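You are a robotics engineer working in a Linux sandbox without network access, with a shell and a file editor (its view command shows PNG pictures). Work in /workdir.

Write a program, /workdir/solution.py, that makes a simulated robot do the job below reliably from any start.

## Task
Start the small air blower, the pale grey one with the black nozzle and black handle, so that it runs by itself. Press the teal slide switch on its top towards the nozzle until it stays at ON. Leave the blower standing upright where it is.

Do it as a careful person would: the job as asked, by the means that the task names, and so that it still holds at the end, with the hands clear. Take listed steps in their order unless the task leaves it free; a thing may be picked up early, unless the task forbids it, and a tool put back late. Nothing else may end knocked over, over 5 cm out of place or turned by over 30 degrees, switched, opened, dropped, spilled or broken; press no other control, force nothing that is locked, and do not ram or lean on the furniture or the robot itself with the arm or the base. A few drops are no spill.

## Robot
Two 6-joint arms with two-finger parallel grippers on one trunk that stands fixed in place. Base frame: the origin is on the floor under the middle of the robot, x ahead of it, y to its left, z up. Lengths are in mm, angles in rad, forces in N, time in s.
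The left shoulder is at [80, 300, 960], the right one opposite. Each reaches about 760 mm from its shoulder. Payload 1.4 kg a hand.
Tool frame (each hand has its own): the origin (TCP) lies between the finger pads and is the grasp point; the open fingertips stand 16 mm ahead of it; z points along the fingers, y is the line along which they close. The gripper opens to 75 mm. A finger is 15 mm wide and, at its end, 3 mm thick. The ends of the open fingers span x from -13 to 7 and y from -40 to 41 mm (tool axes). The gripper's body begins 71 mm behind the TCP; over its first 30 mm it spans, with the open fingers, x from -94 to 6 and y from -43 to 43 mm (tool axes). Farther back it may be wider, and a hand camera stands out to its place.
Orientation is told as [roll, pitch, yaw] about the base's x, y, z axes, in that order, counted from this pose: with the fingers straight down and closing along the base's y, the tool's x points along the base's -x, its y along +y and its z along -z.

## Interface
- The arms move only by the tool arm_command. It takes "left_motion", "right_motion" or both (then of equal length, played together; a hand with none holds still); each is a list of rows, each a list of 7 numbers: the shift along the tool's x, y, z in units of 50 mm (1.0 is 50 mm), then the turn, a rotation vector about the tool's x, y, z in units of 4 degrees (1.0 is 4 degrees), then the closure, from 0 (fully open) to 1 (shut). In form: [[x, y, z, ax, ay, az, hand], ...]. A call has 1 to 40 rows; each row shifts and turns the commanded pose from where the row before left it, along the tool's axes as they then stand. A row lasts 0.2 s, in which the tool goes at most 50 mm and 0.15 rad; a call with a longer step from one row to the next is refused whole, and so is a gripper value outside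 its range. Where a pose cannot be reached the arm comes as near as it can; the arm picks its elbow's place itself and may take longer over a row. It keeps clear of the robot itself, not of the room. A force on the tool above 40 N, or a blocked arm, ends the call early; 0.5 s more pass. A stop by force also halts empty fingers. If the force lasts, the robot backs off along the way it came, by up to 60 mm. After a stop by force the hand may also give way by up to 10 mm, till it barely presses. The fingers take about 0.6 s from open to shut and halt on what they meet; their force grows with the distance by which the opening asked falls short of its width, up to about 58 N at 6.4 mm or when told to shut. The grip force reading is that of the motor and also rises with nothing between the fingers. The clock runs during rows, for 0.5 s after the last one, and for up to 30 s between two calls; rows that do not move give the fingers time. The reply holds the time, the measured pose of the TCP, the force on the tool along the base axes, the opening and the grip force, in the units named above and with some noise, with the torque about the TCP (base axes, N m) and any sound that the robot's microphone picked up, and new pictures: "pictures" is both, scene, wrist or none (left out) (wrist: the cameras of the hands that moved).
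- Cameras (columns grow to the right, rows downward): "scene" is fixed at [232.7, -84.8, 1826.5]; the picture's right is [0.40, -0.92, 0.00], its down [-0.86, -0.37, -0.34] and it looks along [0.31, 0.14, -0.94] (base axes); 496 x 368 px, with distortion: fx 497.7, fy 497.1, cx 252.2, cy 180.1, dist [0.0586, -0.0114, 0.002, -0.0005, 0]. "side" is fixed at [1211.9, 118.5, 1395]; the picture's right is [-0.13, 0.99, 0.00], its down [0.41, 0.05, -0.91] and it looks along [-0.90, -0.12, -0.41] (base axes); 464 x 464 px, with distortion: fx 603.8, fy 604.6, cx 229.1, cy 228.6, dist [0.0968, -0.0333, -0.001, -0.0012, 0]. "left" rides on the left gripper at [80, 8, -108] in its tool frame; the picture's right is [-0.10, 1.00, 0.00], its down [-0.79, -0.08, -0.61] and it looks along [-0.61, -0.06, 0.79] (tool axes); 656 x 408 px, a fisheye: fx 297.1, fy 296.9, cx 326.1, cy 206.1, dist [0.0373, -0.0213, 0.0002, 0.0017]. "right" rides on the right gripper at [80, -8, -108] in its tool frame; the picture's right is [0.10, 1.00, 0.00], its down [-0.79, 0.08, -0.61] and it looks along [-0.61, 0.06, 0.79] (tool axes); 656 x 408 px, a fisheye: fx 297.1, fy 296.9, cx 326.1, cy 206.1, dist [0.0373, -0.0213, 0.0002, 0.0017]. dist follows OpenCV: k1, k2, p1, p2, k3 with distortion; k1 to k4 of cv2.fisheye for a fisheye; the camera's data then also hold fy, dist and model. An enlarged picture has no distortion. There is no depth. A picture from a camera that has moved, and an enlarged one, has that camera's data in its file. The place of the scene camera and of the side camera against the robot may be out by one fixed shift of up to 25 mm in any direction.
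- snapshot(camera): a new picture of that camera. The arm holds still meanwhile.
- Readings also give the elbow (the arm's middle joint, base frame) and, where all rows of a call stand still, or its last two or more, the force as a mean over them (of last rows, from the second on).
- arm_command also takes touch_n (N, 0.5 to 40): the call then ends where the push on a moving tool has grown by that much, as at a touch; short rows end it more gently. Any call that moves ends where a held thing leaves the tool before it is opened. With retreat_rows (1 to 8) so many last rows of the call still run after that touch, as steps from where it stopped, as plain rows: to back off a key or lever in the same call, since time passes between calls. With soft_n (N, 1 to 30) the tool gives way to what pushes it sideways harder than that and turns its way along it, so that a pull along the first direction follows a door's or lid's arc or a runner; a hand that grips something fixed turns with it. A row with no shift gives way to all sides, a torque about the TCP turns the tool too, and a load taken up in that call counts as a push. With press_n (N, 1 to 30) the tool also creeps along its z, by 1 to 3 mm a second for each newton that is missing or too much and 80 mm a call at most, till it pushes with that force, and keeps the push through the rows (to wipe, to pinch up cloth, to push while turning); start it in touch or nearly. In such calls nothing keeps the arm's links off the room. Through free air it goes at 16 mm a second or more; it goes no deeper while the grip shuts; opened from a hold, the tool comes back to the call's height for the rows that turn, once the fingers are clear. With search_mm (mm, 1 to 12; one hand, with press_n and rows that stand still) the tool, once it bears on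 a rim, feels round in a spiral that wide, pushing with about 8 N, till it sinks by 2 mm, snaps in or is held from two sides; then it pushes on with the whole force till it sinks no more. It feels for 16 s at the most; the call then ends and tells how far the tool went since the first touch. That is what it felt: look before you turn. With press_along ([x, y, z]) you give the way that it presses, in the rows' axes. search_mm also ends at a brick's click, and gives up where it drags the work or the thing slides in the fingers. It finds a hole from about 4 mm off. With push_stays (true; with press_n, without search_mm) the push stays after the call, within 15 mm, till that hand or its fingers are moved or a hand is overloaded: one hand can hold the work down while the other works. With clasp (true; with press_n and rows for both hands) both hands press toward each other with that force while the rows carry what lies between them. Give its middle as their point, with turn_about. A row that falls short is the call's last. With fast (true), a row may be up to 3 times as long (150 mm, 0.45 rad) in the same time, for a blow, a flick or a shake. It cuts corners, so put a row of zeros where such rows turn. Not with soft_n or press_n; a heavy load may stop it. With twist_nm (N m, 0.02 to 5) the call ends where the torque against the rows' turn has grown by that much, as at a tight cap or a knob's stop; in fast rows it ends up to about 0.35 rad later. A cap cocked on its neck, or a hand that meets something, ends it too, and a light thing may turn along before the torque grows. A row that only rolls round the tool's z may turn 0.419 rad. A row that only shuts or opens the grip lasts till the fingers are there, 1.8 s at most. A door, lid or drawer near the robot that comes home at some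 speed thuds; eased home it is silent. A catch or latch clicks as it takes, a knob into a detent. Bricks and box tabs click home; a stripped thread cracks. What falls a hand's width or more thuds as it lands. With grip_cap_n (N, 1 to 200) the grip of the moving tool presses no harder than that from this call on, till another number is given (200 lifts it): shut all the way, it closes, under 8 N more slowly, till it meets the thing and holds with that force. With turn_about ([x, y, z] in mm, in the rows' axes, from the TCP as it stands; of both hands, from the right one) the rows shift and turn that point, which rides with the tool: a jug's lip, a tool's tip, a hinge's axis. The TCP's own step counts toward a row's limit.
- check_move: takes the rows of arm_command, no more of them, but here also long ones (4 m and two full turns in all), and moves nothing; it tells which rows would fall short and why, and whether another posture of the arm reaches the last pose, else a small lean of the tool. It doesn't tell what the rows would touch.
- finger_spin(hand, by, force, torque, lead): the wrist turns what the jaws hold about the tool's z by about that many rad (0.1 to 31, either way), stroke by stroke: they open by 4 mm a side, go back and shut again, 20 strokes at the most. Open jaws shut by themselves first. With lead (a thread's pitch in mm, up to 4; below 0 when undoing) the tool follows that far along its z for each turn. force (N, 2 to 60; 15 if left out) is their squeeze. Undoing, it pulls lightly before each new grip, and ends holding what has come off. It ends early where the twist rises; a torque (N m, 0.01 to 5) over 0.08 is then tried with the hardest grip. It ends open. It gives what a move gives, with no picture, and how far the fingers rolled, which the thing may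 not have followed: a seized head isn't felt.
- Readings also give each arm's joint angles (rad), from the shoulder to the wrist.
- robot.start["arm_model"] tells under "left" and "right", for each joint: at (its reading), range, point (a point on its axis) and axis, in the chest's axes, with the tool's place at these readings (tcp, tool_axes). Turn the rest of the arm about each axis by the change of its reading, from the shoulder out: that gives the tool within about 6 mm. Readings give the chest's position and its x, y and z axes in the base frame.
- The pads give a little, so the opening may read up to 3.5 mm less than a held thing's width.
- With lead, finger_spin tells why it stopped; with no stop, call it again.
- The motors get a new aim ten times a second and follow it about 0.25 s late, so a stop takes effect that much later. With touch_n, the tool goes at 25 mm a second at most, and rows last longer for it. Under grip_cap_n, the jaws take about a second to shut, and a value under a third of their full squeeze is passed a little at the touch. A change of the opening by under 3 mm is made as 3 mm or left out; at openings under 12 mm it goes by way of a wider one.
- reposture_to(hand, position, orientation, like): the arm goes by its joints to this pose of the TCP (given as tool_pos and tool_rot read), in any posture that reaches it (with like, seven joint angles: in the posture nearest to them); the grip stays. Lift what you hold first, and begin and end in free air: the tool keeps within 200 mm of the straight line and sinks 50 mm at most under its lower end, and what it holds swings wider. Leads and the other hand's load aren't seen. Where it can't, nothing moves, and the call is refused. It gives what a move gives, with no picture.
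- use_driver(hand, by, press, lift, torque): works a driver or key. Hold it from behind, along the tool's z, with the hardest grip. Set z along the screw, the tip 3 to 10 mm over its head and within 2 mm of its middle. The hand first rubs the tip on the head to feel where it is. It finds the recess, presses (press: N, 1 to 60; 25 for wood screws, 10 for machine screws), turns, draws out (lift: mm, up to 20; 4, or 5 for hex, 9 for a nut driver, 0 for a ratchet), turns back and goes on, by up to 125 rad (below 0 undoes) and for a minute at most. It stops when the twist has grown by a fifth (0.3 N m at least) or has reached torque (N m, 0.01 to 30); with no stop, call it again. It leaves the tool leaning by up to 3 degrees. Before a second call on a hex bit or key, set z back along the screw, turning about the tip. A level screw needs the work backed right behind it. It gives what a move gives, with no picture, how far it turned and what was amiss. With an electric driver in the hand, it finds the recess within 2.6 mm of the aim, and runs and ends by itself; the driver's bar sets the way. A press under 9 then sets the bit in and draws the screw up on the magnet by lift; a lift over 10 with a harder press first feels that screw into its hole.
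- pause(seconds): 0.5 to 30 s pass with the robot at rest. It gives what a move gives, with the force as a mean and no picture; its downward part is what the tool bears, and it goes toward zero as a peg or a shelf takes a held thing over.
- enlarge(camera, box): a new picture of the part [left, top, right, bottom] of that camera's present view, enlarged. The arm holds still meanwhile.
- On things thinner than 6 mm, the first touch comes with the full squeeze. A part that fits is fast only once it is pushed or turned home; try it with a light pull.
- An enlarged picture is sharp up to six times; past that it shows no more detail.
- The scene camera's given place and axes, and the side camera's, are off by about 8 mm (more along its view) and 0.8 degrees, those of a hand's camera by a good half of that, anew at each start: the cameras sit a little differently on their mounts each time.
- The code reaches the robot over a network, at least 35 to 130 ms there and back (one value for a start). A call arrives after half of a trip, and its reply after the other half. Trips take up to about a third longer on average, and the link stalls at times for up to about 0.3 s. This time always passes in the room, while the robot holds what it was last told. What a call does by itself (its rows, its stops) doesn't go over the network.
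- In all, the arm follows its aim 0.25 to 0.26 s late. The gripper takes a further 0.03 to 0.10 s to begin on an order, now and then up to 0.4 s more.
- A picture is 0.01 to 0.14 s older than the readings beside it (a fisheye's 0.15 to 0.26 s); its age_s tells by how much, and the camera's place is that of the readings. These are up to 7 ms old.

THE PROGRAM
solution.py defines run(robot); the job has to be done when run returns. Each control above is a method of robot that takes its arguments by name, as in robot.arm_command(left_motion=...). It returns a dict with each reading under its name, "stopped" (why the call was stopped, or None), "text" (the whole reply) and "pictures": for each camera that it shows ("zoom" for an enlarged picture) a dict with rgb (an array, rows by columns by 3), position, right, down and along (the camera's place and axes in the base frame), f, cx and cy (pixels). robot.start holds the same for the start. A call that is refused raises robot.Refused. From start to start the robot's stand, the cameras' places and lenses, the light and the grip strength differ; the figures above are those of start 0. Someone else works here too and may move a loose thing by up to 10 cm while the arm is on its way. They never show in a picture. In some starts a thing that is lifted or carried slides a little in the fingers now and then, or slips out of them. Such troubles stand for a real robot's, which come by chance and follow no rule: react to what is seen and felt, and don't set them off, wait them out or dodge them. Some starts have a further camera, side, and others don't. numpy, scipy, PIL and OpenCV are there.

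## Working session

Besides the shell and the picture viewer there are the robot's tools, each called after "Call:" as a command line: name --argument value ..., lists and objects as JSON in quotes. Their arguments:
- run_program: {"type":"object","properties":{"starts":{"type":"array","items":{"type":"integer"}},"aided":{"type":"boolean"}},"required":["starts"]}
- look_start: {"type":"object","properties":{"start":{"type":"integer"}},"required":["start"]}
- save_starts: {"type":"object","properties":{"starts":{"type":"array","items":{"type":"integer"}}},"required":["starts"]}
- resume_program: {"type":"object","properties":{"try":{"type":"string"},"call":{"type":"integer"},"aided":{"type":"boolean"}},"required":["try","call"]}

Start 0 reads:
t: 0.0
left_tool_pos: [397.1, 300.5, 886.2]
left_tool_rot: [0.01, -0.002, -0.009]
left_force: [-0.4, -0.4, -0.2]
left_ft_torque: [0.03, -0.03, -0.03]
left_opening: 75.0
left_grasp_force: 0.2
left_joint angles: [0.005, 0.464, 0.0, 1.625, 1.051, 1.581, -0.003]
left_elbow: [198.0, 299.0, 1195.9]
right_tool_pos: [397.3, -299.8, 885.4]
right_tool_rot: [-0.005, -0.003, 0.009]
right_force: [-0.1, -0.4, -1.0]
right_ft_torque: [0.02, 0.01, -0.01]
right_opening: 75.0
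right_grasp_force: 0.1
right_joint angles: [0.003, 0.464, 0.0, 1.628, 1.045, 1.576, -0.005]
right_elbow: [197.9, -299.0, 1196.0]
chest position: [0.0, 0.2, 959.9]
chest axes: [[1.0, 0.0, 0.0], [0.0, 1.0, 0.0], [0.0, 0.0, 1.0]]
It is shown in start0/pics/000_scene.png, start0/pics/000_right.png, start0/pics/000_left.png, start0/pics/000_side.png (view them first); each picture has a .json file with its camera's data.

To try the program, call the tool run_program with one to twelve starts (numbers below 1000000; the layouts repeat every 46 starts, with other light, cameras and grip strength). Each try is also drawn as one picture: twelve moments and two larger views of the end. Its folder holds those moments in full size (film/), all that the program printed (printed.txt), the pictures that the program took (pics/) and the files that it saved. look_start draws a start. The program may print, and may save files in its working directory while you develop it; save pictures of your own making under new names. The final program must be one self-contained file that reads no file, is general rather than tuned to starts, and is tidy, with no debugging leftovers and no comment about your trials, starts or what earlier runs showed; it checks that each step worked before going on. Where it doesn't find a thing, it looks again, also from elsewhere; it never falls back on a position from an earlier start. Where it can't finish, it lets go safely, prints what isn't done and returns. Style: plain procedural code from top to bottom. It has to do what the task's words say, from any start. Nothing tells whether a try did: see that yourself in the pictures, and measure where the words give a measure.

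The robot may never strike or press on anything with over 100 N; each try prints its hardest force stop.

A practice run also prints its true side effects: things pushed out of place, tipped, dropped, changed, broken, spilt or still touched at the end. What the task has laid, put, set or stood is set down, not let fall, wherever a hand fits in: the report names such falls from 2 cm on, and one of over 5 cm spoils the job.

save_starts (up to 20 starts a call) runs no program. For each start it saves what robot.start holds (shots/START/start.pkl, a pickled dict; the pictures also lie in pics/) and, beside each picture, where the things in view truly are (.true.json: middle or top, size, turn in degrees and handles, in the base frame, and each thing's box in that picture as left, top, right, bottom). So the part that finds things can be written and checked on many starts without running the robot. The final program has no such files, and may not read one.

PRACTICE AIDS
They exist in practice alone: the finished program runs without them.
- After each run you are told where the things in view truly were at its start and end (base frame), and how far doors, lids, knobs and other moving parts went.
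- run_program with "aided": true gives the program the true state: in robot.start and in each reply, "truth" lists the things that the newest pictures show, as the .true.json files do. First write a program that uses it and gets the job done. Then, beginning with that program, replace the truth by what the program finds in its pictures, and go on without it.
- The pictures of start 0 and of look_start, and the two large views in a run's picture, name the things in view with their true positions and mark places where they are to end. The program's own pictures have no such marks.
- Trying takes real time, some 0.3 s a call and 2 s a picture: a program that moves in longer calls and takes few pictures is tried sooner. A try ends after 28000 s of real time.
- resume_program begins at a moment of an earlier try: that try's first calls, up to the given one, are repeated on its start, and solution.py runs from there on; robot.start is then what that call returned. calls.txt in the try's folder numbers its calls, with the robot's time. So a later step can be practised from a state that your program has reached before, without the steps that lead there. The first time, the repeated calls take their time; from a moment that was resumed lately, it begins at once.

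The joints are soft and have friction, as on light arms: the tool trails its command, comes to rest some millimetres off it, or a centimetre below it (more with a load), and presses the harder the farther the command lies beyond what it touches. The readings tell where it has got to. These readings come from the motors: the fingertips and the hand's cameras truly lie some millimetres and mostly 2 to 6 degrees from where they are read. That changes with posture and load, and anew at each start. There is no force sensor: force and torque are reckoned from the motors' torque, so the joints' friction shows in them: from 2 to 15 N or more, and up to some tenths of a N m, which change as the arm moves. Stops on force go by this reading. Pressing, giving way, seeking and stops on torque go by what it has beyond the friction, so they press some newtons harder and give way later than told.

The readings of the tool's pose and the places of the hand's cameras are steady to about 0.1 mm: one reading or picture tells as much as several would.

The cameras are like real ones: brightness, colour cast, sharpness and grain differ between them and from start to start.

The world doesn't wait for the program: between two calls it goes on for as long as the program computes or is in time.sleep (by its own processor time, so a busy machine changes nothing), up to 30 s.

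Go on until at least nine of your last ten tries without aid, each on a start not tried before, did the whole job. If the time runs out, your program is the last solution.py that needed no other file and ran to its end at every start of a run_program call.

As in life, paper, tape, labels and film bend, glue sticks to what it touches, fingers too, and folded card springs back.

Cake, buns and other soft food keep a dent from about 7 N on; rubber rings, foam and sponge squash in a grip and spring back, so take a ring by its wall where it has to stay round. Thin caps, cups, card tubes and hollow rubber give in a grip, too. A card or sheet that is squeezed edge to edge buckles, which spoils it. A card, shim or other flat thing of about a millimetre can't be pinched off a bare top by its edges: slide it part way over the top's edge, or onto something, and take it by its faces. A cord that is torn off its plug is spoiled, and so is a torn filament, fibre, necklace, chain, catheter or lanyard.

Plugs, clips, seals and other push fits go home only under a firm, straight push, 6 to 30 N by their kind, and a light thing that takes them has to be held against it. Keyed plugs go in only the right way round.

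```bash
cd /workdir; ls -laR . | head -50; cat start0/pics/*.json; nproc; free -g
```

```text
.:
total 16
drwxr-xr-x  4 agent agent 4096 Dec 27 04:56 .
drwxr-xr-x 22 root  root  4096 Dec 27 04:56 ..
drwxr-xr-x  2 agent agent 4096 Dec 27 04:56 pics
drwxr-xr-x  3 agent agent 4096 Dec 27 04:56 start0

./pics:
total 8
drwxr-xr-x 2 agent agent 4096 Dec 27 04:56 .
drwxr-xr-x 4 agent agent 4096 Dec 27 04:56 ..

./start0:
total 12
drwxr-xr-x 3 agent agent 4096 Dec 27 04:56 .
drwxr-xr-x 4 agent agent 4096 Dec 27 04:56 ..
drwxr-xr-x 2 agent agent 4096 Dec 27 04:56 pics

./start0/pics:
total 1316
drwxr-xr-x 2 agent agent   4096 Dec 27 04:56 .
drwxr-xr-x 3 agent agent   4096 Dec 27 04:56 ..
-rw-r--r-- 1 agent agent    269 Jan  1  1970 000_left.json
-rw-r--r-- 1 agent agent 388515 Jan  1  1970 000_left.png
-rw-r--r-- 1 agent agent    271 Jan  1  1970 000_right.json
-rw-r--r-- 1 agent agent 315453 Jan  1  1970 000_right.png
-rw-r--r-- 1 agent agent    273 Jan  1  1970 000_scene.json
-rw-r--r-- 1 agent agent 294331 Jan  1  1970 000_scene.png
-rw-r--r-- 1 agent agent    276 Jan  1  1970 000_side.json
-rw-r--r-- 1 agent agent 318584 Jan  1  1970 000_side.png
{"position": [316.6, 307.5, 994.5], "right": [0.106, 0.9943, 0.0119], "down": [0.785, -0.091, 0.6128], "along": [0.6104, -0.0556, -0.7902], "f": 297.1, "cx": 326.1, "cy": 206.1, "fy": 296.9, "dist": [0.0373, -0.0213, 0.0002, 0.0017], "model": "fisheye", "age_s": 0.205}{"position": [317.5, -307.8, 992.5], "right": [-0.1069, 0.9942, -0.006], "down": [0.7839, 0.088, 0.6147], "along": [0.6116, 0.0609, -0.7888], "f": 297.1, "cx": 326.1, "cy": 206.1, "fy": 296.9, "dist": [0.0373, -0.0213, 0.0002, 0.0017], "model": "fisheye", "age_s": 0.211}{"position": [232.7, -84.8, 1826.5], "right": [0.3982, -0.9173, 0.0], "down": [-0.8616, -0.374, -0.3431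], "along": [0.3148, 0.1366, -0.9393], "f": 497.7, "cx": 252.2, "cy": 180.1, "fy": 497.1, "dist": [0.0586, -0.0114, 0.002, -0.0005, 0], "model": "radial", "age_s": 0.124}{"position": [1211.9, 118.5, 1395.0], "right": [-0.1308, 0.9914, 0.0], "down": [0.4082, 0.0539, -0.9113], "along": [-0.9035, -0.1192, -0.4118], "f": 603.8, "cx": 229.1, "cy": 228.6, "fy": 604.6, "dist": [0.0968, -0.0333, -0.001, -0.0012, 0], "model": "radial", "age_s": 0.103}2
               total        used        free      shared  buff/cache   available
Mem:               3           0           3           0           0           3
Swap:              0           0           0
```

View /workdir/start0/pics/000_scene.png

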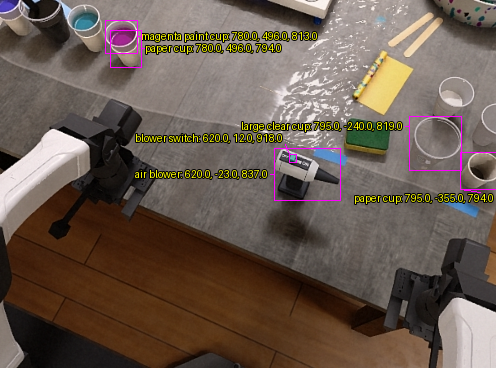

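View /workdir/start0/pics/000_right.png

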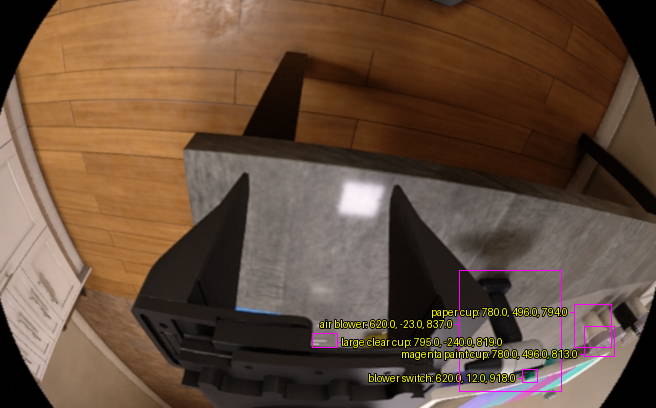

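View /workdir/start0/pics/000_left.png

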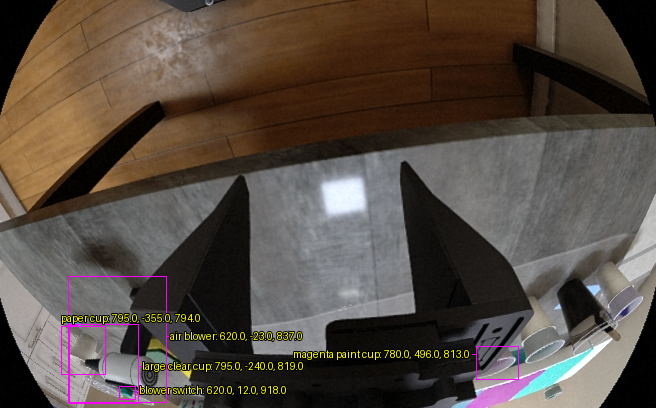

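View /workdir/start0/pics/000_side.png

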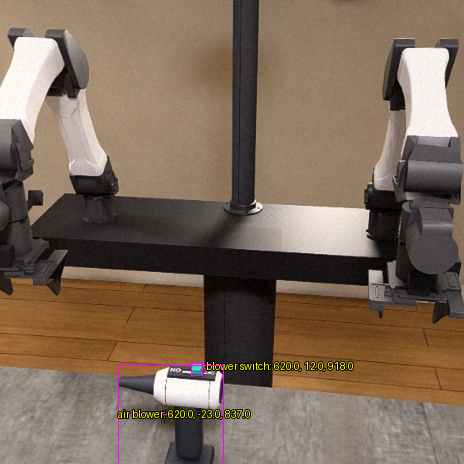

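Call:
save_starts --starts '[0,1,2,3,4,5,6,7,8,9,10,11,12,13,14,15,16,17,18,19]'

```text
shots/0: start.pkl, pics/000_scene.true.json, pics/000_right.true.json, pics/000_left.true.json, pics/000_side.true.json
shots/1: start.pkl, pics/000_scene.true.json, pics/000_right.true.json, pics/000_left.true.json, pics/000_side.true.json
shots/2: start.pkl, pics/000_scene.true.json, pics/000_right.true.json, pics/000_left.true.json, pics/000_side.true.json
shots/3: start.pkl, pics/000_scene.true.json, pics/000_right.true.json, pics/000_left.true.json, pics/000_side.true.json
shots/4: start.pkl, pics/000_scene.true.json, pics/000_right.true.json, pics/000_left.true.json, pics/000_side.true.json
shots/5: start.pkl, pics/000_scene.true.json, pics/000_right.true.json, pics/000_left.true.json, pics/000_side.true.json
shots/6: start.pkl, pics/000_scene.true.json, pics/000_right.true.json, pics/000_left.true.json, pics/000_side.true.json
shots/7: start.pkl, pics/000_scene.true.json, pics/000_right.true.json, pics/000_left.true.json, pics/000_side.true.json
shots/8: start.pkl, pics/000_scene.true.json, pics/000_right.true.json, pics/000_left.true.json, pics/000_side.true.json
shots/9: start.pkl, pics/000_scene.true.json, pics/000_right.true.json, pics/000_left.true.json, pics/000_side.true.json
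shots/10: start.pkl, pics/000_scene.true.json, pics/000_right.true.json, pics/000_left.true.json, pics/000_side.true.json
shots/11: start.pkl, pics/000_scene.true.json, pics/000_right.true.json, pics/000_left.true.json, pics/000_side.true.json
shots/12: start.pkl, pics/000_scene.true.json, pics/000_right.true.json, pics/000_left.true.json, pics/000_side.true.json
shots/13: start.pkl, pics/000_scene.true.json, pics/000_right.true.json, pics/000_left.true.json, pics/000_side.true.json
shots/14: start.pkl, pics/000_scene.true.json, pics/000_right.true.json, pics/000_left.true.json, pics/000_side.true.json
shots/15: start.pkl, pics/000_scene.true.json, pics/000_right.true.json, pics/000_left.true.json, pics/000_side.true.json
shots/16: start.pkl, pics/000_scene.true.json, pics/000_right.true.json, pics/000_left.true.json, pics/000_side.true.json
shots/17: start.pkl, pics/000_scene.true.json, pics/000_right.true.json, pics/000_left.true.json, pics/000_side.true.json
shots/18: start.pkl, pics/000_scene.true.json, pics/000_right.true.json, pics/000_left.true.json, pics/000_side.true.json
shots/19: start.pkl, pics/000_scene.true.json, pics/000_right.true.json, pics/000_left.true.json, pics/000_side.true.json
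```

```bash
cd /workdir; ls -R shots | head -40; ls pics | head; python3 -c "import cv2, scipy, numpy, sys; print(cv2.__version__, scipy.__version__, numpy.__version__, sys.version)"; pip list 2>/dev/null
```

```text
shots:
0
1
10
11
12
13
14
15
16
17
18
19
2
3
4
5
6
7
8
9

shots/0:
pics
start.pkl

shots/0/pics:
000_left.json
000_left.png
000_left.true.json
000_right.json
000_right.png
000_right.true.json
000_scene.json
000_scene.png
000_scene.true.json
000_side.json
000_side.png
000_side.true.json

4.12.0 1.16.1 2.3.5 3.13.15 (main, Aug  5 2026, 12:25:43) [GCC 15.3.0]
```

```bash
cd /workdir; cat shots/0/pics/000_scene.true.json; echo; python3 -c "
import pickle
d=pickle.load(open('shots/0/start.pkl','rb'))
for k,v in d.items():
    if k=='pictures':
        for c,p in v.items(): print(c,{a:(b.shape if a=='rgb' else b) for a,b in p.items()})
    else: print(k,repr(v))
"
```

```text
{"time_s": 0.0, "things": [{"name": "blower switch", "centre": [620.0, 12.0, 918.0], "handles": [[620.0, 12.0, 918.0]], "moves": "slides", "axis": [0.0, -1.0, 0.0], "now": 0.0, "shut_open": [0.0, 12.0], "box": [289, 154, 296, 162]}, {"name": "air blower", "centre": [620.0, -23.0, 837.0], "size": [130.0, 46.0, 153.0], "yaw": -90.0, "tilt": 0, "foot_top_z": [760.0, 913.0], "box": [274, 148, 340, 200]}, {"name": "large clear cup", "centre": [795.0, -240.0, 819.0], "size": [92.0, 92.0, 119.0], "yaw": -90.0, "tilt": 0, "foot_top_z": [760.0, 879.0], "box": [409, 116, 461, 170]}, {"name": "paper cup", "centre": [795.0, -355.0, 794.0], "size": [66.0, 66.0, 69.0], "yaw": -90.0, "tilt": 0, "foot_top_z": [760.0, 829.0], "box": [460, 152, 501, 189]}, {"name": "magenta paint cup", "centre": [780.0, 496.0, 813.0], "size": [70.0, 70.0, 94.0], "yaw": -90.0, "tilt": 0, "foot_top_z": [766.0, 860.0], "box":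 [105, 20, 137, 53]}, {"name": "paper cup", "centre": [780.0, 496.0, 794.0], "size": [66.0, 66.0, 69.0], "yaw": -90.0, "tilt": 0, "foot_top_z": [760.0, 829.0], "box": [110, 30, 141, 67]}]}
stopped None
text 't: 0.0\nleft_tool_pos: [397.1, 300.5, 886.2]\nleft_tool_rot: [0.01, -0.002, -0.009]\nleft_force: [-0.4, -0.4, -0.2]\nleft_ft_torque: [0.03, -0.03, -0.03]\nleft_opening: 75.0\nleft_grasp_force: 0.2\nleft_joint angles: [0.005, 0.464, 0.0, 1.625, 1.051, 1.581, -0.003]\nleft_elbow: [198.0, 299.0, 1195.9]\nright_tool_pos: [397.3, -299.8, 885.4]\nright_tool_rot: [-0.005, -0.003, 0.009]\nright_force: [-0.1, -0.4, -1.0]\nright_ft_torque: [0.02, 0.01, -0.01]\nright_opening: 75.0\nright_grasp_force: 0.1\nright_joint angles: [0.003, 0.464, 0.0, 1.628, 1.045, 1.576, -0.005]\nright_elbow: [197.9, -299.0, 1196.0]\nchest position: [0.0, 0.2, 959.9]\nchest axes: [[1.0, 0.0, 0.0], [0.0, 1.0, 0.0], [0.0, 0.0, 1.0]]'
t 0.0
left_tool_pos [397.1, 300.5, 886.2]
left_tool_rot [0.01, -0.002, -0.009]
left_force [-0.4, -0.4, -0.2]
left_ft_torque [0.03, -0.03, -0.03]
left_opening 75.0
left_grasp_force 0.2
left_joint angles [0.005, 0.464, 0.0, 1.625, 1.051, 1.581, -0.003]
left_elbow [198.0, 299.0, 1195.9]
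right_tool_pos [397.3, -299.8, 885.4]
right_tool_rot [-0.005, -0.003, 0.009]
right_force [-0.1, -0.4, -1.0]
right_ft_torque [0.02, 0.01, -0.01]
right_opening 75.0
right_grasp_force 0.1
right_joint angles [0.003, 0.464, 0.0, 1.628, 1.045, 1.576, -0.005]
right_elbow [197.9, -299.0, 1196.0]
chest position [0.0, 0.2, 959.9]
chest axes [[1.0, 0.0, 0.0], [0.0, 1.0, 0.0], [0.0, 0.0, 1.0]]
scene {'position': array([ 232.7,  -84.8, 1826.5]), 'right': array([ 0.3982, -0.9173,  0.    ]), 'down': array([-0.8616, -0.374 , -0.3431]), 'along': array([ 0.3148,  0.1366, -0.9393]), 'f': 497.7, 'cx': 252.2, 'cy': 180.1, 'fy': 497.1, 'dist': array([ 0.0586, -0.0114,  0.002 , -0.0005,  0.    ]), 'model': 'radial', 'age_s': 0.124, 'rgb': (368, 496, 3)}
right {'position': array([ 317.5, -307.8,  992.5]), 'right': array([-0.1069,  0.9942, -0.006 ]), 'down': array([0.7839, 0.088 , 0.6147]), 'along': array([ 0.6116,  0.0609, -0.7888]), 'f': 297.1, 'cx': 326.1, 'cy': 206.1, 'fy': 296.9, 'dist': array([ 0.0373, -0.0213,  0.0002,  0.0017]), 'model': 'fisheye', 'age_s': 0.211, 'rgb': (408, 656, 3)}
left {'position': array([316.6, 307.5, 994.5]), 'right': array([0.106 , 0.9943, 0.0119]), 'down': array([ 0.785 , -0.091 ,  0.6128]), 'along': array([ 0.6104, -0.0556, -0.7902]), 'f': 297.1, 'cx': 326.1, 'cy': 206.1, 'fy': 296.9, 'dist': array([ 0.0373, -0.0213,  0.0002,  0.0017]), 'model': 'fisheye', 'age_s': 0.205, 'rgb': (408, 656, 3)}
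side {'position': array([1211.9,  118.5, 1395. ]), 'right': array([-0.1308,  0.9914,  0.    ]), 'down': array([ 0.4082,  0.0539, -0.9113]), 'along': array([-0.9035, -0.1192, -0.4118]), 'f': 603.8, 'cx': 229.1, 'cy': 228.6, 'fy': 604.6, 'dist': array([ 0.0968, -0.0333, -0.001 , -0.0012,  0.    ]), 'model': 'radial', 'age_s': 0.103, 'rgb': (464, 464, 3)}
arm_model {'left': {'at': [0.00489, 0.46443, 0.0, 1.62525, 1.05034, 1.58214, -0.00419], 'range': [[-2.58309, 3.01942], [-1.53589, 2.05949], [0.0, 0.0], [0.03491, 3.05433], [-1.53589, 1.53589], [0.03491, 3.10669], [-2.05949, 2.05949]], 'point': [[60.0, 300.0, -40.9], [80.0, 299.9, 0.0], [80.0, 299.9, 0.0], [198.3, 299.3, 236.0], [440.8, 298.1, 166.6], [480.4, 297.9, 92.7], [440.9, 298.5, 57.3]], 'axis': [[0.0, 0.0, -1.0], [0.005, 1.0, 0.0], [0.0, 0.0, 0.0], [0.005, 1.0, 0.0], [0.005, 1.0, 0.0], [1.0, -0.005, 0.0014], [-0.0015, -0.0113, 0.9999]], 'slides': [False, False, False, False, False, False, False], 'tcp': [397.1, 300.4, -73.7], 'tool_axes': [[-1.0, 0.0091, -0.0014], [0.0091, 0.9999, 0.0113], [0.0015, 0.0113, -0.9999]]}, 'right': {'at': [0.00367, 0.46461, 0.0, 1.62839, 1.04545, 1.5769, -0.00506], 'range': [[-2.58309, 3.01942], [-1.53589, 2.05949], [0.0, 0.0], [0.03491, 3.05433], [-1.53589, 1.53589], [0.03491, 3.10669], [-2.05949, 2.05949]], 'point': [[60.0, -300.0, -40.9], [80.0, -299.9, 0.0], [80.0, -299.9, 0.0], [198.3, -299.5, 236.0], [440.6, -298.6, 165.9], [480.3, -298.5, 92.0], [440.9, -298.8, 56.6]], 'axis': [[0.0, 0.0, 1.0], [-0.0037, 1.0, 0.0], [0.0, 0.0, 0.0], [-0.0037, 1.0, 0.0], [-0.0037, 1.0, 0.0], [-1.0, -0.0037, -0.0032], [0.0033, -0.006, -1.0]], 'slides': [False, False, False, False, False, False, False], 'tcp': [397.3, -300.0, -74.6], 'tool_axes': [[-1.0, -0.0088, -0.0032], [-0.0087, 0.9999, -0.0061],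 [0.0033, -0.006, -1.0]]}}
```

Call:
save_starts --starts '[20,21,22,23,24,25,26,27,28,29,30,31,32,33,34,35]'

```text
shots/20: start.pkl, pics/000_scene.true.json, pics/000_right.true.json, pics/000_left.true.json, pics/000_side.true.json
shots/21: start.pkl, pics/000_scene.true.json, pics/000_right.true.json, pics/000_left.true.json, pics/000_side.true.json
shots/22: start.pkl, pics/000_scene.true.json, pics/000_right.true.json, pics/000_left.true.json, pics/000_side.true.json
shots/23: start.pkl, pics/000_scene.true.json, pics/000_right.true.json, pics/000_left.true.json, pics/000_side.true.json
shots/24: start.pkl, pics/000_scene.true.json, pics/000_right.true.json, pics/000_left.true.json, pics/000_side.true.json
shots/25: start.pkl, pics/000_scene.true.json, pics/000_right.true.json, pics/000_left.true.json, pics/000_side.true.json
shots/26: start.pkl, pics/000_scene.true.json, pics/000_right.true.json, pics/000_left.true.json, pics/000_side.true.json
shots/27: start.pkl, pics/000_scene.true.json, pics/000_right.true.json, pics/000_left.true.json, pics/000_side.true.json
shots/28: start.pkl, pics/000_scene.true.json, pics/000_right.true.json, pics/000_left.true.json, pics/000_side.true.json
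shots/29: start.pkl, pics/000_scene.true.json, pics/000_right.true.json, pics/000_left.true.json, pics/000_side.true.json
shots/30: start.pkl, pics/000_scene.true.json, pics/000_right.true.json, pics/000_left.true.json, pics/000_side.true.json
shots/31: start.pkl, pics/000_scene.true.json, pics/000_right.true.json, pics/000_left.true.json, pics/000_side.true.json
shots/32: start.pkl, pics/000_scene.true.json, pics/000_right.true.json, pics/000_left.true.json, pics/000_side.true.json
shots/33: start.pkl, pics/000_scene.true.json, pics/000_right.true.json, pics/000_left.true.json, pics/000_side.true.json
shots/34: start.pkl, pics/000_scene.true.json, pics/000_right.true.json, pics/000_left.true.json, pics/000_side.true.json
shots/35: start.pkl, pics/000_scene.true.json, pics/000_right.true.json, pics/000_left.true.json, pics/000_side.true.json
```

```bash
cd /workdir; cat > tab.py <<'E'
import pickle, json, glob, numpy as np, cv2
for s in range(36):
    d=pickle.load(open(f'shots/{s}/start.pkl','rb'))
    th={}
    for f in glob.glob(f'shots/{s}/pics/*.true.json'):
        for t in json.load(open(f))['things']:
            th[t['name']]=t
    b=th['air blower']; w=th['blower switch']
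    print(s,b['centre'],b['size'],b['yaw'],b['foot_top_z'],'sw',w['centre'],w['axis'],w['shut_open'],w['now'],'cam',d['pictures']['scene']['position'],d['pictures']['scene']['f'],d['pictures']['scene']['rgb'].shape[:2],list(d['pictures']).count('side'),d['left_tool_pos'],d['chest position'], [n for n in th if 'blower' not in n] if s<3 else '')
E
python3 tab.py
python3 -c "
import pickle,cv2,numpy as np
for k in range(3):
  ims=[]
  for s in range(12*k,12*k+12):
    d=pickle.load(open(f'shots/{s}/start.pkl','rb'))
    im=cv2.resize(d['pictures']['scene']['rgb'],(496,368))[:,:,::-1].copy()
    cv2.putText(im,str(s),(5,20),0,0.7,(0,255,255),2)
    ims.append(im)
  cv2.imwrite(f'm{k}.png',np.vstack([np.hstack(ims[i*4:i*4+4]) for i in range(3)]))
"
```

```text
0 [620.0, -23.0, 837.0] [130.0, 46.0, 153.0] -90.0 [760.0, 913.0] sw [620.0, 12.0, 918.0] [0.0, -1.0, 0.0] [0.0, 12.0] 0.0 cam [ 232.7  -84.8 1826.5] 497.7 (368, 496) 1 [397.1, 300.5, 886.2] [0.0, 0.2, 959.9] ['large clear cup', 'paper cup', 'magenta paint cup']
1 [620.0, 27.0, 837.0] [130.0, 46.0, 153.0] -90.0 [760.0, 913.0] sw [620.0, 62.0, 918.0] [0.0, -1.0, 0.0] [0.0, 12.0] 0.0 cam [ 285.9  123.4 1837.8] 497.7 (368, 496) 1 [397.9, 298.3, 886.1] [-0.0, 0.0, 960.1] ['paper cup', 'large clear cup']
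2 [570.0, 27.0, 837.0] [130.0, 46.0, 153.0] -90.0 [760.0, 913.0] sw [570.0, 62.0, 918.0] [0.0, -1.0, 0.0] [0.0, 12.0] 0.0 cam [ 315.1  148.5 1840.8] 497.7 (368, 496) 1 [399.7, 298.2, 886.1] [-0.1, -0.2, 960.0] ['paper cup', 'large clear cup', 'magenta paint cup', 'sponge']
3 [520.0, -23.0, 837.0] [130.0, 46.0, 153.0] -90.0 [760.0, 913.0] sw [520.0, 12.0, 918.0] [0.0, -1.0, 0.0] [0.0, 12.0] 0.0 cam [ 262.4 -112.7 1842.4] 497.7 (368, 496) 1 [397.9, 299.0, 886.5] [0.1, 0.1, 960.1] 
4 [570.0, -23.0, 837.0] [130.0, 46.0, 153.0] -90.0 [760.0, 913.0] sw [570.0, 12.0, 918.0] [0.0, -1.0, 0.0] [0.0, 12.0] 0.0 cam [ 184.1  -49.4 1821.9] 497.7 (368, 496) 1 [397.9, 303.0, 885.9] [0.3, -0.1, 959.8] 
5 [620.0, -23.0, 837.0] [130.0, 46.0, 153.0] -90.0 [760.0, 913.0] sw [620.0, 12.0, 918.0] [0.0, -1.0, 0.0] [0.0, 12.0] 0.0 cam [ 440.4   -4.9 1873.1] 497.7 (368, 496) 1 [397.3, 297.3, 886.0] [-0.1, -0.0, 959.9] 
6 [620.0, 27.0, 837.0] [130.0, 46.0, 153.0] -90.0 [760.0, 913.0] sw [620.0, 62.0, 918.0] [0.0, -1.0, 0.0] [0.0, 12.0] 0.0 cam [ 576.5  260.3 1828.5] 497.7 (368, 496) 1 [397.5, 300.7, 885.1] [0.1, -0.2, 959.9] 
7 [570.0, 27.0, 837.0] [130.0, 46.0, 153.0] -90.0 [760.0, 913.0] sw [570.0, 62.0, 918.0] [0.0, -1.0, 0.0] [0.0, 12.0] 0.0 cam [ 339.2  -11.  1858.7] 497.7 (368, 496) 1 [399.6, 299.6, 886.6] [0.0, 0.1, 960.0] 
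8 [520.0, -23.0, 837.0] [130.0, 46.0, 153.0] -90.0 [760.0, 913.0] sw [520.0, 12.0, 918.0] [0.0, -1.0, 0.0] [0.0, 12.0] 0.0 cam [ 148.4  -98.2 1815.1] 497.7 (368, 496) 1 [397.2, 300.7, 885.8] [-0.1, -0.0, 959.9] 
9 [570.0, -23.0, 837.0] [130.0, 46.0, 153.0] -90.0 [760.0, 913.0] sw [570.0, 12.0, 918.0] [0.0, -1.0, 0.0] [0.0, 12.0] 0.0 cam [ 185.6  100.2 1817.1] 497.7 (368, 496) 1 [394.1, 303.0, 888.7] [0.1, 0.1, 960.0] 
10 [620.0, -23.0, 837.0] [130.0, 46.0, 153.0] -90.0 [760.0, 913.0] sw [620.0, 12.0, 918.0] [0.0, -1.0, 0.0] [0.0, 12.0] 0.0 cam [ 276.9  150.7 1829.7] 491.9 (368, 496) 1 [397.0, 301.1, 885.0] [0.1, -0.1, 960.4] 
11 [620.0, 27.0, 837.0] [130.0, 46.0, 153.0] -90.0 [760.0, 913.0] sw [620.0, 62.0, 918.0] [0.0, -1.0, 0.0] [0.0, 12.0] 0.0 cam [ 262.   -18.2 1840.1] 497.7 (368, 496) 1 [396.4, 301.3, 885.4] [-0.1, -0.1, 960.0] 
12 [570.0, 27.0, 837.0] [130.0, 46.0, 153.0] -90.0 [760.0, 913.0] sw [570.0, 62.0, 918.0] [0.0, -1.0, 0.0] [0.0, 12.0] 0.0 cam [ 182.6   -3.8 1819.5] 497.7 (368, 496) 1 [393.4, 297.6, 891.2] [-0.1, -0.0, 960.1] 
13 [520.0, -23.0, 837.0] [130.0, 46.0, 153.0] -90.0 [760.0, 913.0] sw [520.0, 12.0, 918.0] [0.0, -1.0, 0.0] [0.0, 12.0] 0.0 cam [ 321.     7.8 1859.5] 497.7 (368, 496) 1 [398.1, 299.6, 885.3] [0.1, 0.1, 960.1] 
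14 [570.0, -23.0, 837.0] [130.0, 46.0, 153.0] -90.0 [760.0, 913.0] sw [570.0, 12.0, 918.0] [0.0, -1.0, 0.0] [0.0, 12.0] 0.0 cam [ 185.9  -72.1 1817.3] 497.7 (368, 496) 1 [393.2, 300.6, 888.8] [0.0, -0.0, 960.0] 
15 [620.0, -23.0, 837.0] [130.0, 46.0, 153.0] -90.0 [760.0, 913.0] sw [620.0, 12.0, 918.0] [0.0, -1.0, 0.0] [0.0, 12.0] 0.0 cam [ 265.1 -163.2 1825.2] 469.1 (368, 496) 1 [396.7, 301.1, 887.1] [0.1, -0.1, 959.8] 
16 [620.0, 27.0, 837.0] [130.0, 46.0, 153.0] -90.0 [760.0, 913.0] sw [620.0, 62.0, 918.0] [0.0, -1.0, 0.0] [0.0, 12.0] 0.0 cam [ 129.6   -3.9 2165.2] 497.7 (368, 496) 1 [397.0, 300.3, 885.2] [-0.1, -0.1, 960.3] 
17 [570.0, 27.0, 837.0] [130.0, 46.0, 153.0] -90.0 [760.0, 913.0] sw [570.0, 62.0, 918.0] [0.0, -1.0, 0.0] [0.0, 12.0] 0.0 cam [ 173.4  -72.5 1811.3] 497.7 (368, 496) 1 [397.5, 297.6, 884.9] [0.0, 0.1, 960.0] 
18 [520.0, -23.0, 837.0] [130.0, 46.0, 153.0] -90.0 [760.0, 913.0] sw [520.0, 12.0, 918.0] [0.0, -1.0, 0.0] [0.0, 12.0] 0.0 cam [ 276.   -60.2 1850.6] 497.7 (368, 496) 1 [397.0, 301.1, 884.8] [0.2, 0.0, 960.0] 
19 [570.0, -23.0, 837.0] [130.0, 46.0, 153.0] -90.0 [760.0, 913.0] sw [570.0, 12.0, 918.0] [0.0, -1.0, 0.0] [0.0, 12.0] 0.0 cam [ 288.4   56.1 1847.2] 497.7 (368, 496) 1 [398.6, 300.7, 885.3] [-0.1, -0.3, 960.0] 
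20 [620.0, -23.0, 837.0] [130.0, 46.0, 153.0] -90.0 [760.0, 913.0] sw [620.0, 12.0, 918.0] [0.0, -1.0, 0.0] [0.0, 12.0] 0.0 cam [ 247.9    4.6 1837. ] 497.7 (368, 496) 1 [397.3, 300.9, 886.6] [0.2, -0.1, 959.9] 
21 [620.0, 27.0, 837.0] [130.0, 46.0, 153.0] -90.0 [760.0, 913.0] sw [620.0, 62.0, 918.0] [0.0, -1.0, 0.0] [0.0, 12.0] 0.0 cam [ 290.6  109.2 1840.7] 497.7 (368, 496) 1 [397.1, 299.5, 885.7] [-0.2, 0.0, 960.0] 
22 [570.0, 27.0, 837.0] [130.0, 46.0, 153.0] -90.0 [760.0, 913.0] sw [570.0, 62.0, 918.0] [0.0, -1.0, 0.0] [0.0, 12.0] 0.0 cam [ 188.7  145.8 1807.5] 497.7 (368, 496) 1 [398.4, 299.6, 886.3] [-0.1, -0.0, 960.0] 
23 [520.0, -23.0, 837.0] [130.0, 46.0, 153.0] -90.0 [760.0, 913.0] sw [520.0, 12.0, 918.0] [0.0, -1.0, 0.0] [0.0, 12.0] 0.0 cam [ 308.   -30.3 1858.8] 497.7 (368, 496) 1 [398.1, 300.7, 886.4] [-0.1, -0.1, 960.0] 
24 [570.0, -23.0, 837.0] [130.0, 46.0, 153.0] -90.0 [760.0, 913.0] sw [570.0, 12.0, 918.0] [0.0, -1.0, 0.0] [0.0, 12.0] 0.0 cam [ 189.9 -100.2 1816.4] 497.7 (368, 496) 1 [398.2, 299.8, 885.6] [0.1, 0.1, 959.7] 
25 [620.0, -23.0, 837.0] [130.0, 46.0, 153.0] -90.0 [760.0, 913.0] sw [620.0, 12.0, 918.0] [0.0, -1.0, 0.0] [0.0, 12.0] 0.0 cam [ 427.4   20.5 1873.9] 497.7 (368, 496) 1 [397.9, 300.6, 884.8] [-0.1, -0.1, 960.2] 
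26 [620.0, 27.0, 837.0] [130.0, 46.0, 153.0] -90.0 [760.0, 913.0] sw [620.0, 62.0, 918.0] [0.0, -1.0, 0.0] [0.0, 12.0] 0.0 cam [ 310.1   -3.7 1854.4] 497.7 (368, 496) 1 [393.4, 300.0, 889.3] [0.1, -0.1, 960.0] 
27 [570.0, 27.0, 837.0] [130.0, 46.0, 153.0] -90.0 [760.0, 913.0] sw [570.0, 62.0, 918.0] [0.0, -1.0, 0.0] [0.0, 12.0] 0.0 cam [ 258.7   54.7 1839.9] 497.7 (368, 496) 1 [397.8, 299.8, 885.3] [-0.1, 0.0, 960.1] 
28 [520.0, -23.0, 837.0] [130.0, 46.0, 153.0] -90.0 [760.0, 913.0] sw [520.0, 12.0, 918.0] [0.0, -1.0, 0.0] [0.0, 12.0] 0.0 cam [ 141.7 -133.4 1807.7] 497.7 (368, 496) 1 [397.8, 299.8, 884.5] [-0.1, -0.1, 960.0] 
29 [570.0, -23.0, 837.0] [130.0, 46.0, 153.0] -90.0 [760.0, 913.0] sw [570.0, 12.0, 918.0] [0.0, -1.0, 0.0] [0.0, 12.0] 0.0 cam [ 141.8   21.5 1803. ] 497.7 (368, 496) 1 [395.6, 298.1, 887.2] [0.1, 0.1, 959.8] 
30 [570.0, 27.0, 837.0] [130.0, 46.0, 153.0] -90.0 [760.0, 913.0] sw [570.0, 62.0, 918.0] [0.0, -1.0, 0.0] [0.0, 12.0] 0.0 cam [ 170.    85.2 1810.7] 497.7 (368, 496) 1 [397.0, 299.9, 886.3] [-0.1, -0.1, 959.9] 
31 [520.0, -23.0, 837.0] [130.0, 46.0, 153.0] -90.0 [760.0, 913.0] sw [520.0, 12.0, 918.0] [0.0, -1.0, 0.0] [0.0, 12.0] 0.0 cam [ 138.7  160.8 1801.5] 497.7 (368, 496) 1 [397.6, 299.4, 885.4] [0.1, 0.0, 960.1] 
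32 [570.0, -23.0, 837.0] [130.0, 46.0, 153.0] -90.0 [760.0, 913.0] sw [570.0, 12.0, 918.0] [0.0, -1.0, 0.0] [0.0, 12.0] 0.0 cam [ 172.2  -87.2 1812.8] 497.7 (368, 496) 1 [396.9, 302.6, 886.6] [-0.0, -0.1, 960.1] 
33 [570.0, 27.0, 837.0] [130.0, 46.0, 153.0] -90.0 [760.0, 913.0] sw [570.0, 62.0, 918.0] [0.0, -1.0, 0.0] [0.0, 12.0] 0.0 cam [ 111.9   61.1 2165.2] 497.7 (368, 496) 1 [396.8, 298.7, 886.3] [-0.1, -0.0, 960.1] 
34 [520.0, -23.0, 837.0] [130.0, 46.0, 153.0] -90.0 [760.0, 913.0] sw [520.0, 12.0, 918.0] [0.0, -1.0, 0.0] [0.0, 12.0] 0.0 cam [ 159.6  119.3 1816.9] 497.7 (368, 496) 1 [397.4, 300.5, 884.8] [-0.0, -0.0, 959.9] 
35 [570.0, -23.0, 837.0] [130.0, 46.0, 153.0] -90.0 [760.0, 913.0] sw [570.0, 12.0, 918.0] [0.0, -1.0, 0.0] [0.0, 12.0] 0.0 cam [ 189.6   95.8 1817. ] 497.7 (368, 496) 1 [397.5, 299.8, 885.3] [-0.0, 0.0, 959.9] 
```

View /workdir/m0.png

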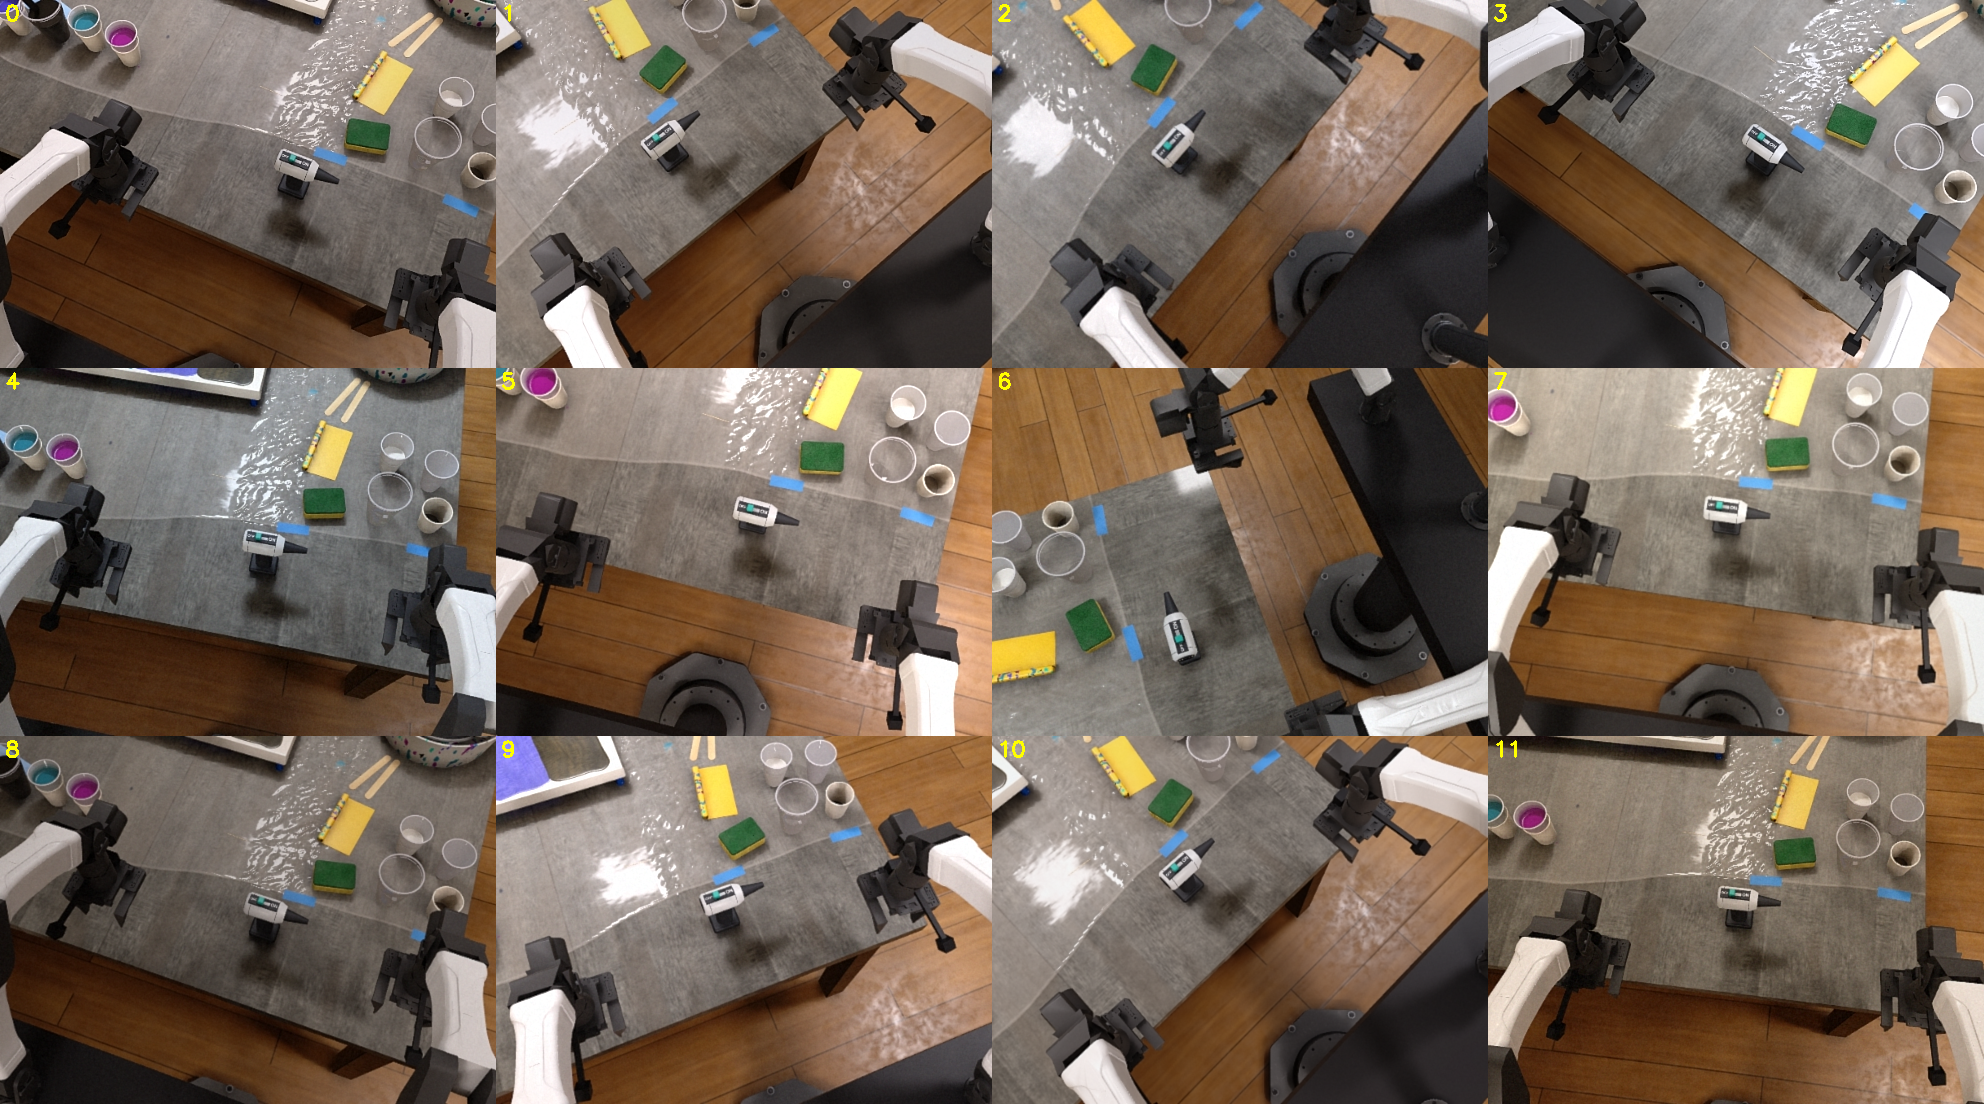

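```bash
cd /workdir; cat > solution.py <<'E'
import numpy as np, cv2, pickle
def run(robot):
    s=robot.start
    print(s.keys())
    print(s.get('truth'))
    r=robot.enlarge(camera='scene',box=[265,135,350,205])
    print(r['text'], {k:(v if k!='rgb' else v.shape) for k,v in r['pictures']['zoom'].items()})
    r=robot.enlarge(camera='side',box=[110,350,230,464])
    print(r['text'], {k:(v if k!='rgb' else v.shape) for k,v in r['pictures']['zoom'].items()})
    r=robot.enlarge(camera='side',box=[150,350,230,410])
    print(r['text'])
    print(r.get('truth'))
    print([a for a in dir(robot) if not a.startswith('_')])
E
```

```text
(no output)
```

Call:
run_program --starts '[0]' --aided true

```text
start 0: the program ran to its end; ended at 0 s after 3 calls; force stops 0; side effects: none; picture: runs/003_start0/film.png
truly, at the start (base frame, mm): blower switch middle [620.0, 12.0, 918.0], slid to 0.0 (shut 0.0, open 12.0); air blower middle [620.0, -23.0, 837.0], turned -90.0 degrees; large clear cup middle [795.0, -240.0, 819.0], turned -90.0 degrees; paper cup middle [795.0, -355.0, 794.0], turned -90.0 degrees; magenta paint cup middle [780.0, 496.0, 813.0], turned -90.0 degrees; paper cup middle [780.0, 496.0, 794.0], turned -90.0 degrees
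truly, at the end (base frame, mm): blower switch middle [620.0, 12.0, 918.0], slid to 0.0 (shut 0.0, open 12.0); air blower middle [620.0, -23.0, 837.0], turned -90.0 degrees; large clear cup middle [795.0, -240.0, 819.0], turned -90.0 degrees; paper cup middle [795.0, -355.0, 794.0], turned -90.0 degrees; magenta paint cup middle [780.0, 496.0, 813.0], turned -90.0 degrees; paper cup middle [780.0, 496.0, 794.0], turned -90.0 degrees
truly, parts that move: blower switch slides from 0 (shut) to 12 (open) mm: 0 at the start, 0 to 0 on the way, 0 at the end
es', 'truth', 'pictures', 'arm_model'])
[{'name': 'blower switch', 'centre': [620.0, 12.0, 918.0], 'handles': [[620.0, 12.0, 918.0]], 'moves': 'slides', 'axis': [0.0, -1.0, 0.0], 'now': 0.0, 'shut_open': [0.0, 12.0]}, {'name': 'air blower', 'centre': [620.0, -23.0, 837.0], 'size': [130.0, 46.0, 153.0], 'yaw': -90.0, 'tilt': 0, 'foot_top_z': [760.0, 913.0]}, {'name': 'large clear cup', 'centre': [795.0, -240.0, 819.0], 'size': [92.0, 92.0, 119.0], 'yaw': -90.0, 'tilt': 0, 'foot_top_z': [760.0, 879.0]}, {'name': 'paper cup', 'centre': [795.0, -355.0, 794.0], 'size': [66.0, 66.0, 69.0], 'yaw': -90.0, 'tilt': 0, 'foot_top_z': [760.0, 829.0]}, {'name': 'magenta paint cup', 'centre': [780.0, 496.0, 813.0], 'size': [70.0, 70.0, 94.0], 'yaw': -90.0, 'tilt': 0, 'foot_top_z': [766.0, 860.0]}, {'name': 'paper cup', 'centre': [780.0, 496.0, 794.0], 'size': [66.0, 66.0, 69.0], 'yaw': -90.0, 'tilt': 0, 'foot_top_z': [760.0, 829.0]}]
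5.26 times; it has an f, cx and cy of its own {'position': array([ 232.7,  -84.8, 1826.5]), 'right': array([ 0.3982, -0.9173,  0.    ]), 'down': array([-0.8616, -0.374 , -0.3431]), 'along': array([ 0.3148,  0.1366, -0.9393]), 'f': 2619.3, 'cx': -42.7, 'cy': 237.5, 'age_s': 0.103, 'rgb': (369, 496, 3)}
3.89 times; it has an f, cx and cy of its own {'position': array([1211.9,  118.5, 1395. ]), 'right': array([-0.1308,  0.9914,  0.    ]), 'down': array([ 0.4082,  0.0539, -0.9113]), 'along': array([-0.9035, -0.1192, -0.4118]), 'f': 2351.7, 'cx': 460.1, 'cy': -450.2, 'age_s': 0.109, 'rgb': (464, 464, 3)}
5.83 times; it has an f, cx and cy of its own
[{'name': 'blower switch', 'centre': [620.0, 12.0, 918.0], 'handles': [[620.0, 12.0, 918.0]], 'moves': 'slides', 'axis': [0.0, -1.0, 0.0], 'now': 0.0, 'shut_open': [0.0, 12.0]}, {'name': 'air blower', 'centre': [620.0, -23.0, 837.0], 'size': [130.0, 46.0, 153.0], 'yaw': -90.0, 'tilt': 0, 'foot_top_z': [760.0, 913.0]}, {'name': 'large clear cup', 'centre': [795.0, -240.0, 819.0], 'size': [92.0, 92.0, 119.0], 'yaw': -90.0, 'tilt': 0, 'foot_top_z': [760.0, 879.0]}, {'name': 'paper cup', 'centre': [795.0, -355.0, 794.0], 'size': [66.0, 66.0, 69.0], 'yaw': -90.0, 'tilt': 0, 'foot_top_z': [760.0, 829.0]}, {'name': 'magenta paint cup', 'centre': [780.0, 496.0, 813.0], 'size': [70.0, 70.0, 94.0], 'yaw': -90.0, 'tilt': 0, 'foot_top_z': [766.0, 860.0]}, {'name': 'paper cup', 'centre': [780.0, 496.0, 794.0], 'size': [66.0, 66.0, 69.0], 'yaw': -90.0, 'tilt': 0, 'foot_top_z': [760.0, 829.0]}]
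['Refused', 'start']
```

```bash
cd /workdir; ls -R runs/003_start0 | head -50; cat runs/003_start0/calls.txt; python3 -c "
import cv2,glob,numpy as np
fs=sorted(glob.glob('runs/003_start0/pics/*zoom*.png')); print(fs)
ims=[cv2.resize(cv2.imread(f),None,fx=1.4,fy=1.4,interpolation=cv2.INTER_CUBIC) for f in fs]
H=max(i.shape[0] for i in ims)
cv2.imwrite('v.png',np.hstack([np.pad(i,((0,H-i.shape[0]),(0,0),(0,0))) for i in ims]))"
```

```text
runs/003_start0:
calls.txt
film
film.png
pics
printed.txt
solution.py

runs/003_start0/film:
00_0s.png
01_0s.png
02_0s.png
03_0s.png
04_0s.png
05_0s.png
06_0s.png
07_0s.png
08_0s.png
09_0s.png
10_0s.png
11_0s.png

runs/003_start0/pics:
000_left.json
000_left.png
000_right.json
000_right.png
000_scene.json
000_scene.png
000_side.json
000_side.png
001_zoom.json
001_zoom.png
002_zoom.json
002_zoom.png
003_zoom.json
003_zoom.png
1 0.1 s enlarge
2 0.1 s enlarge
3 0.2 s enlarge
['runs/003_start0/pics/001_zoom.png', 'runs/003_start0/pics/002_zoom.png', 'runs/003_start0/pics/003_zoom.png']
```

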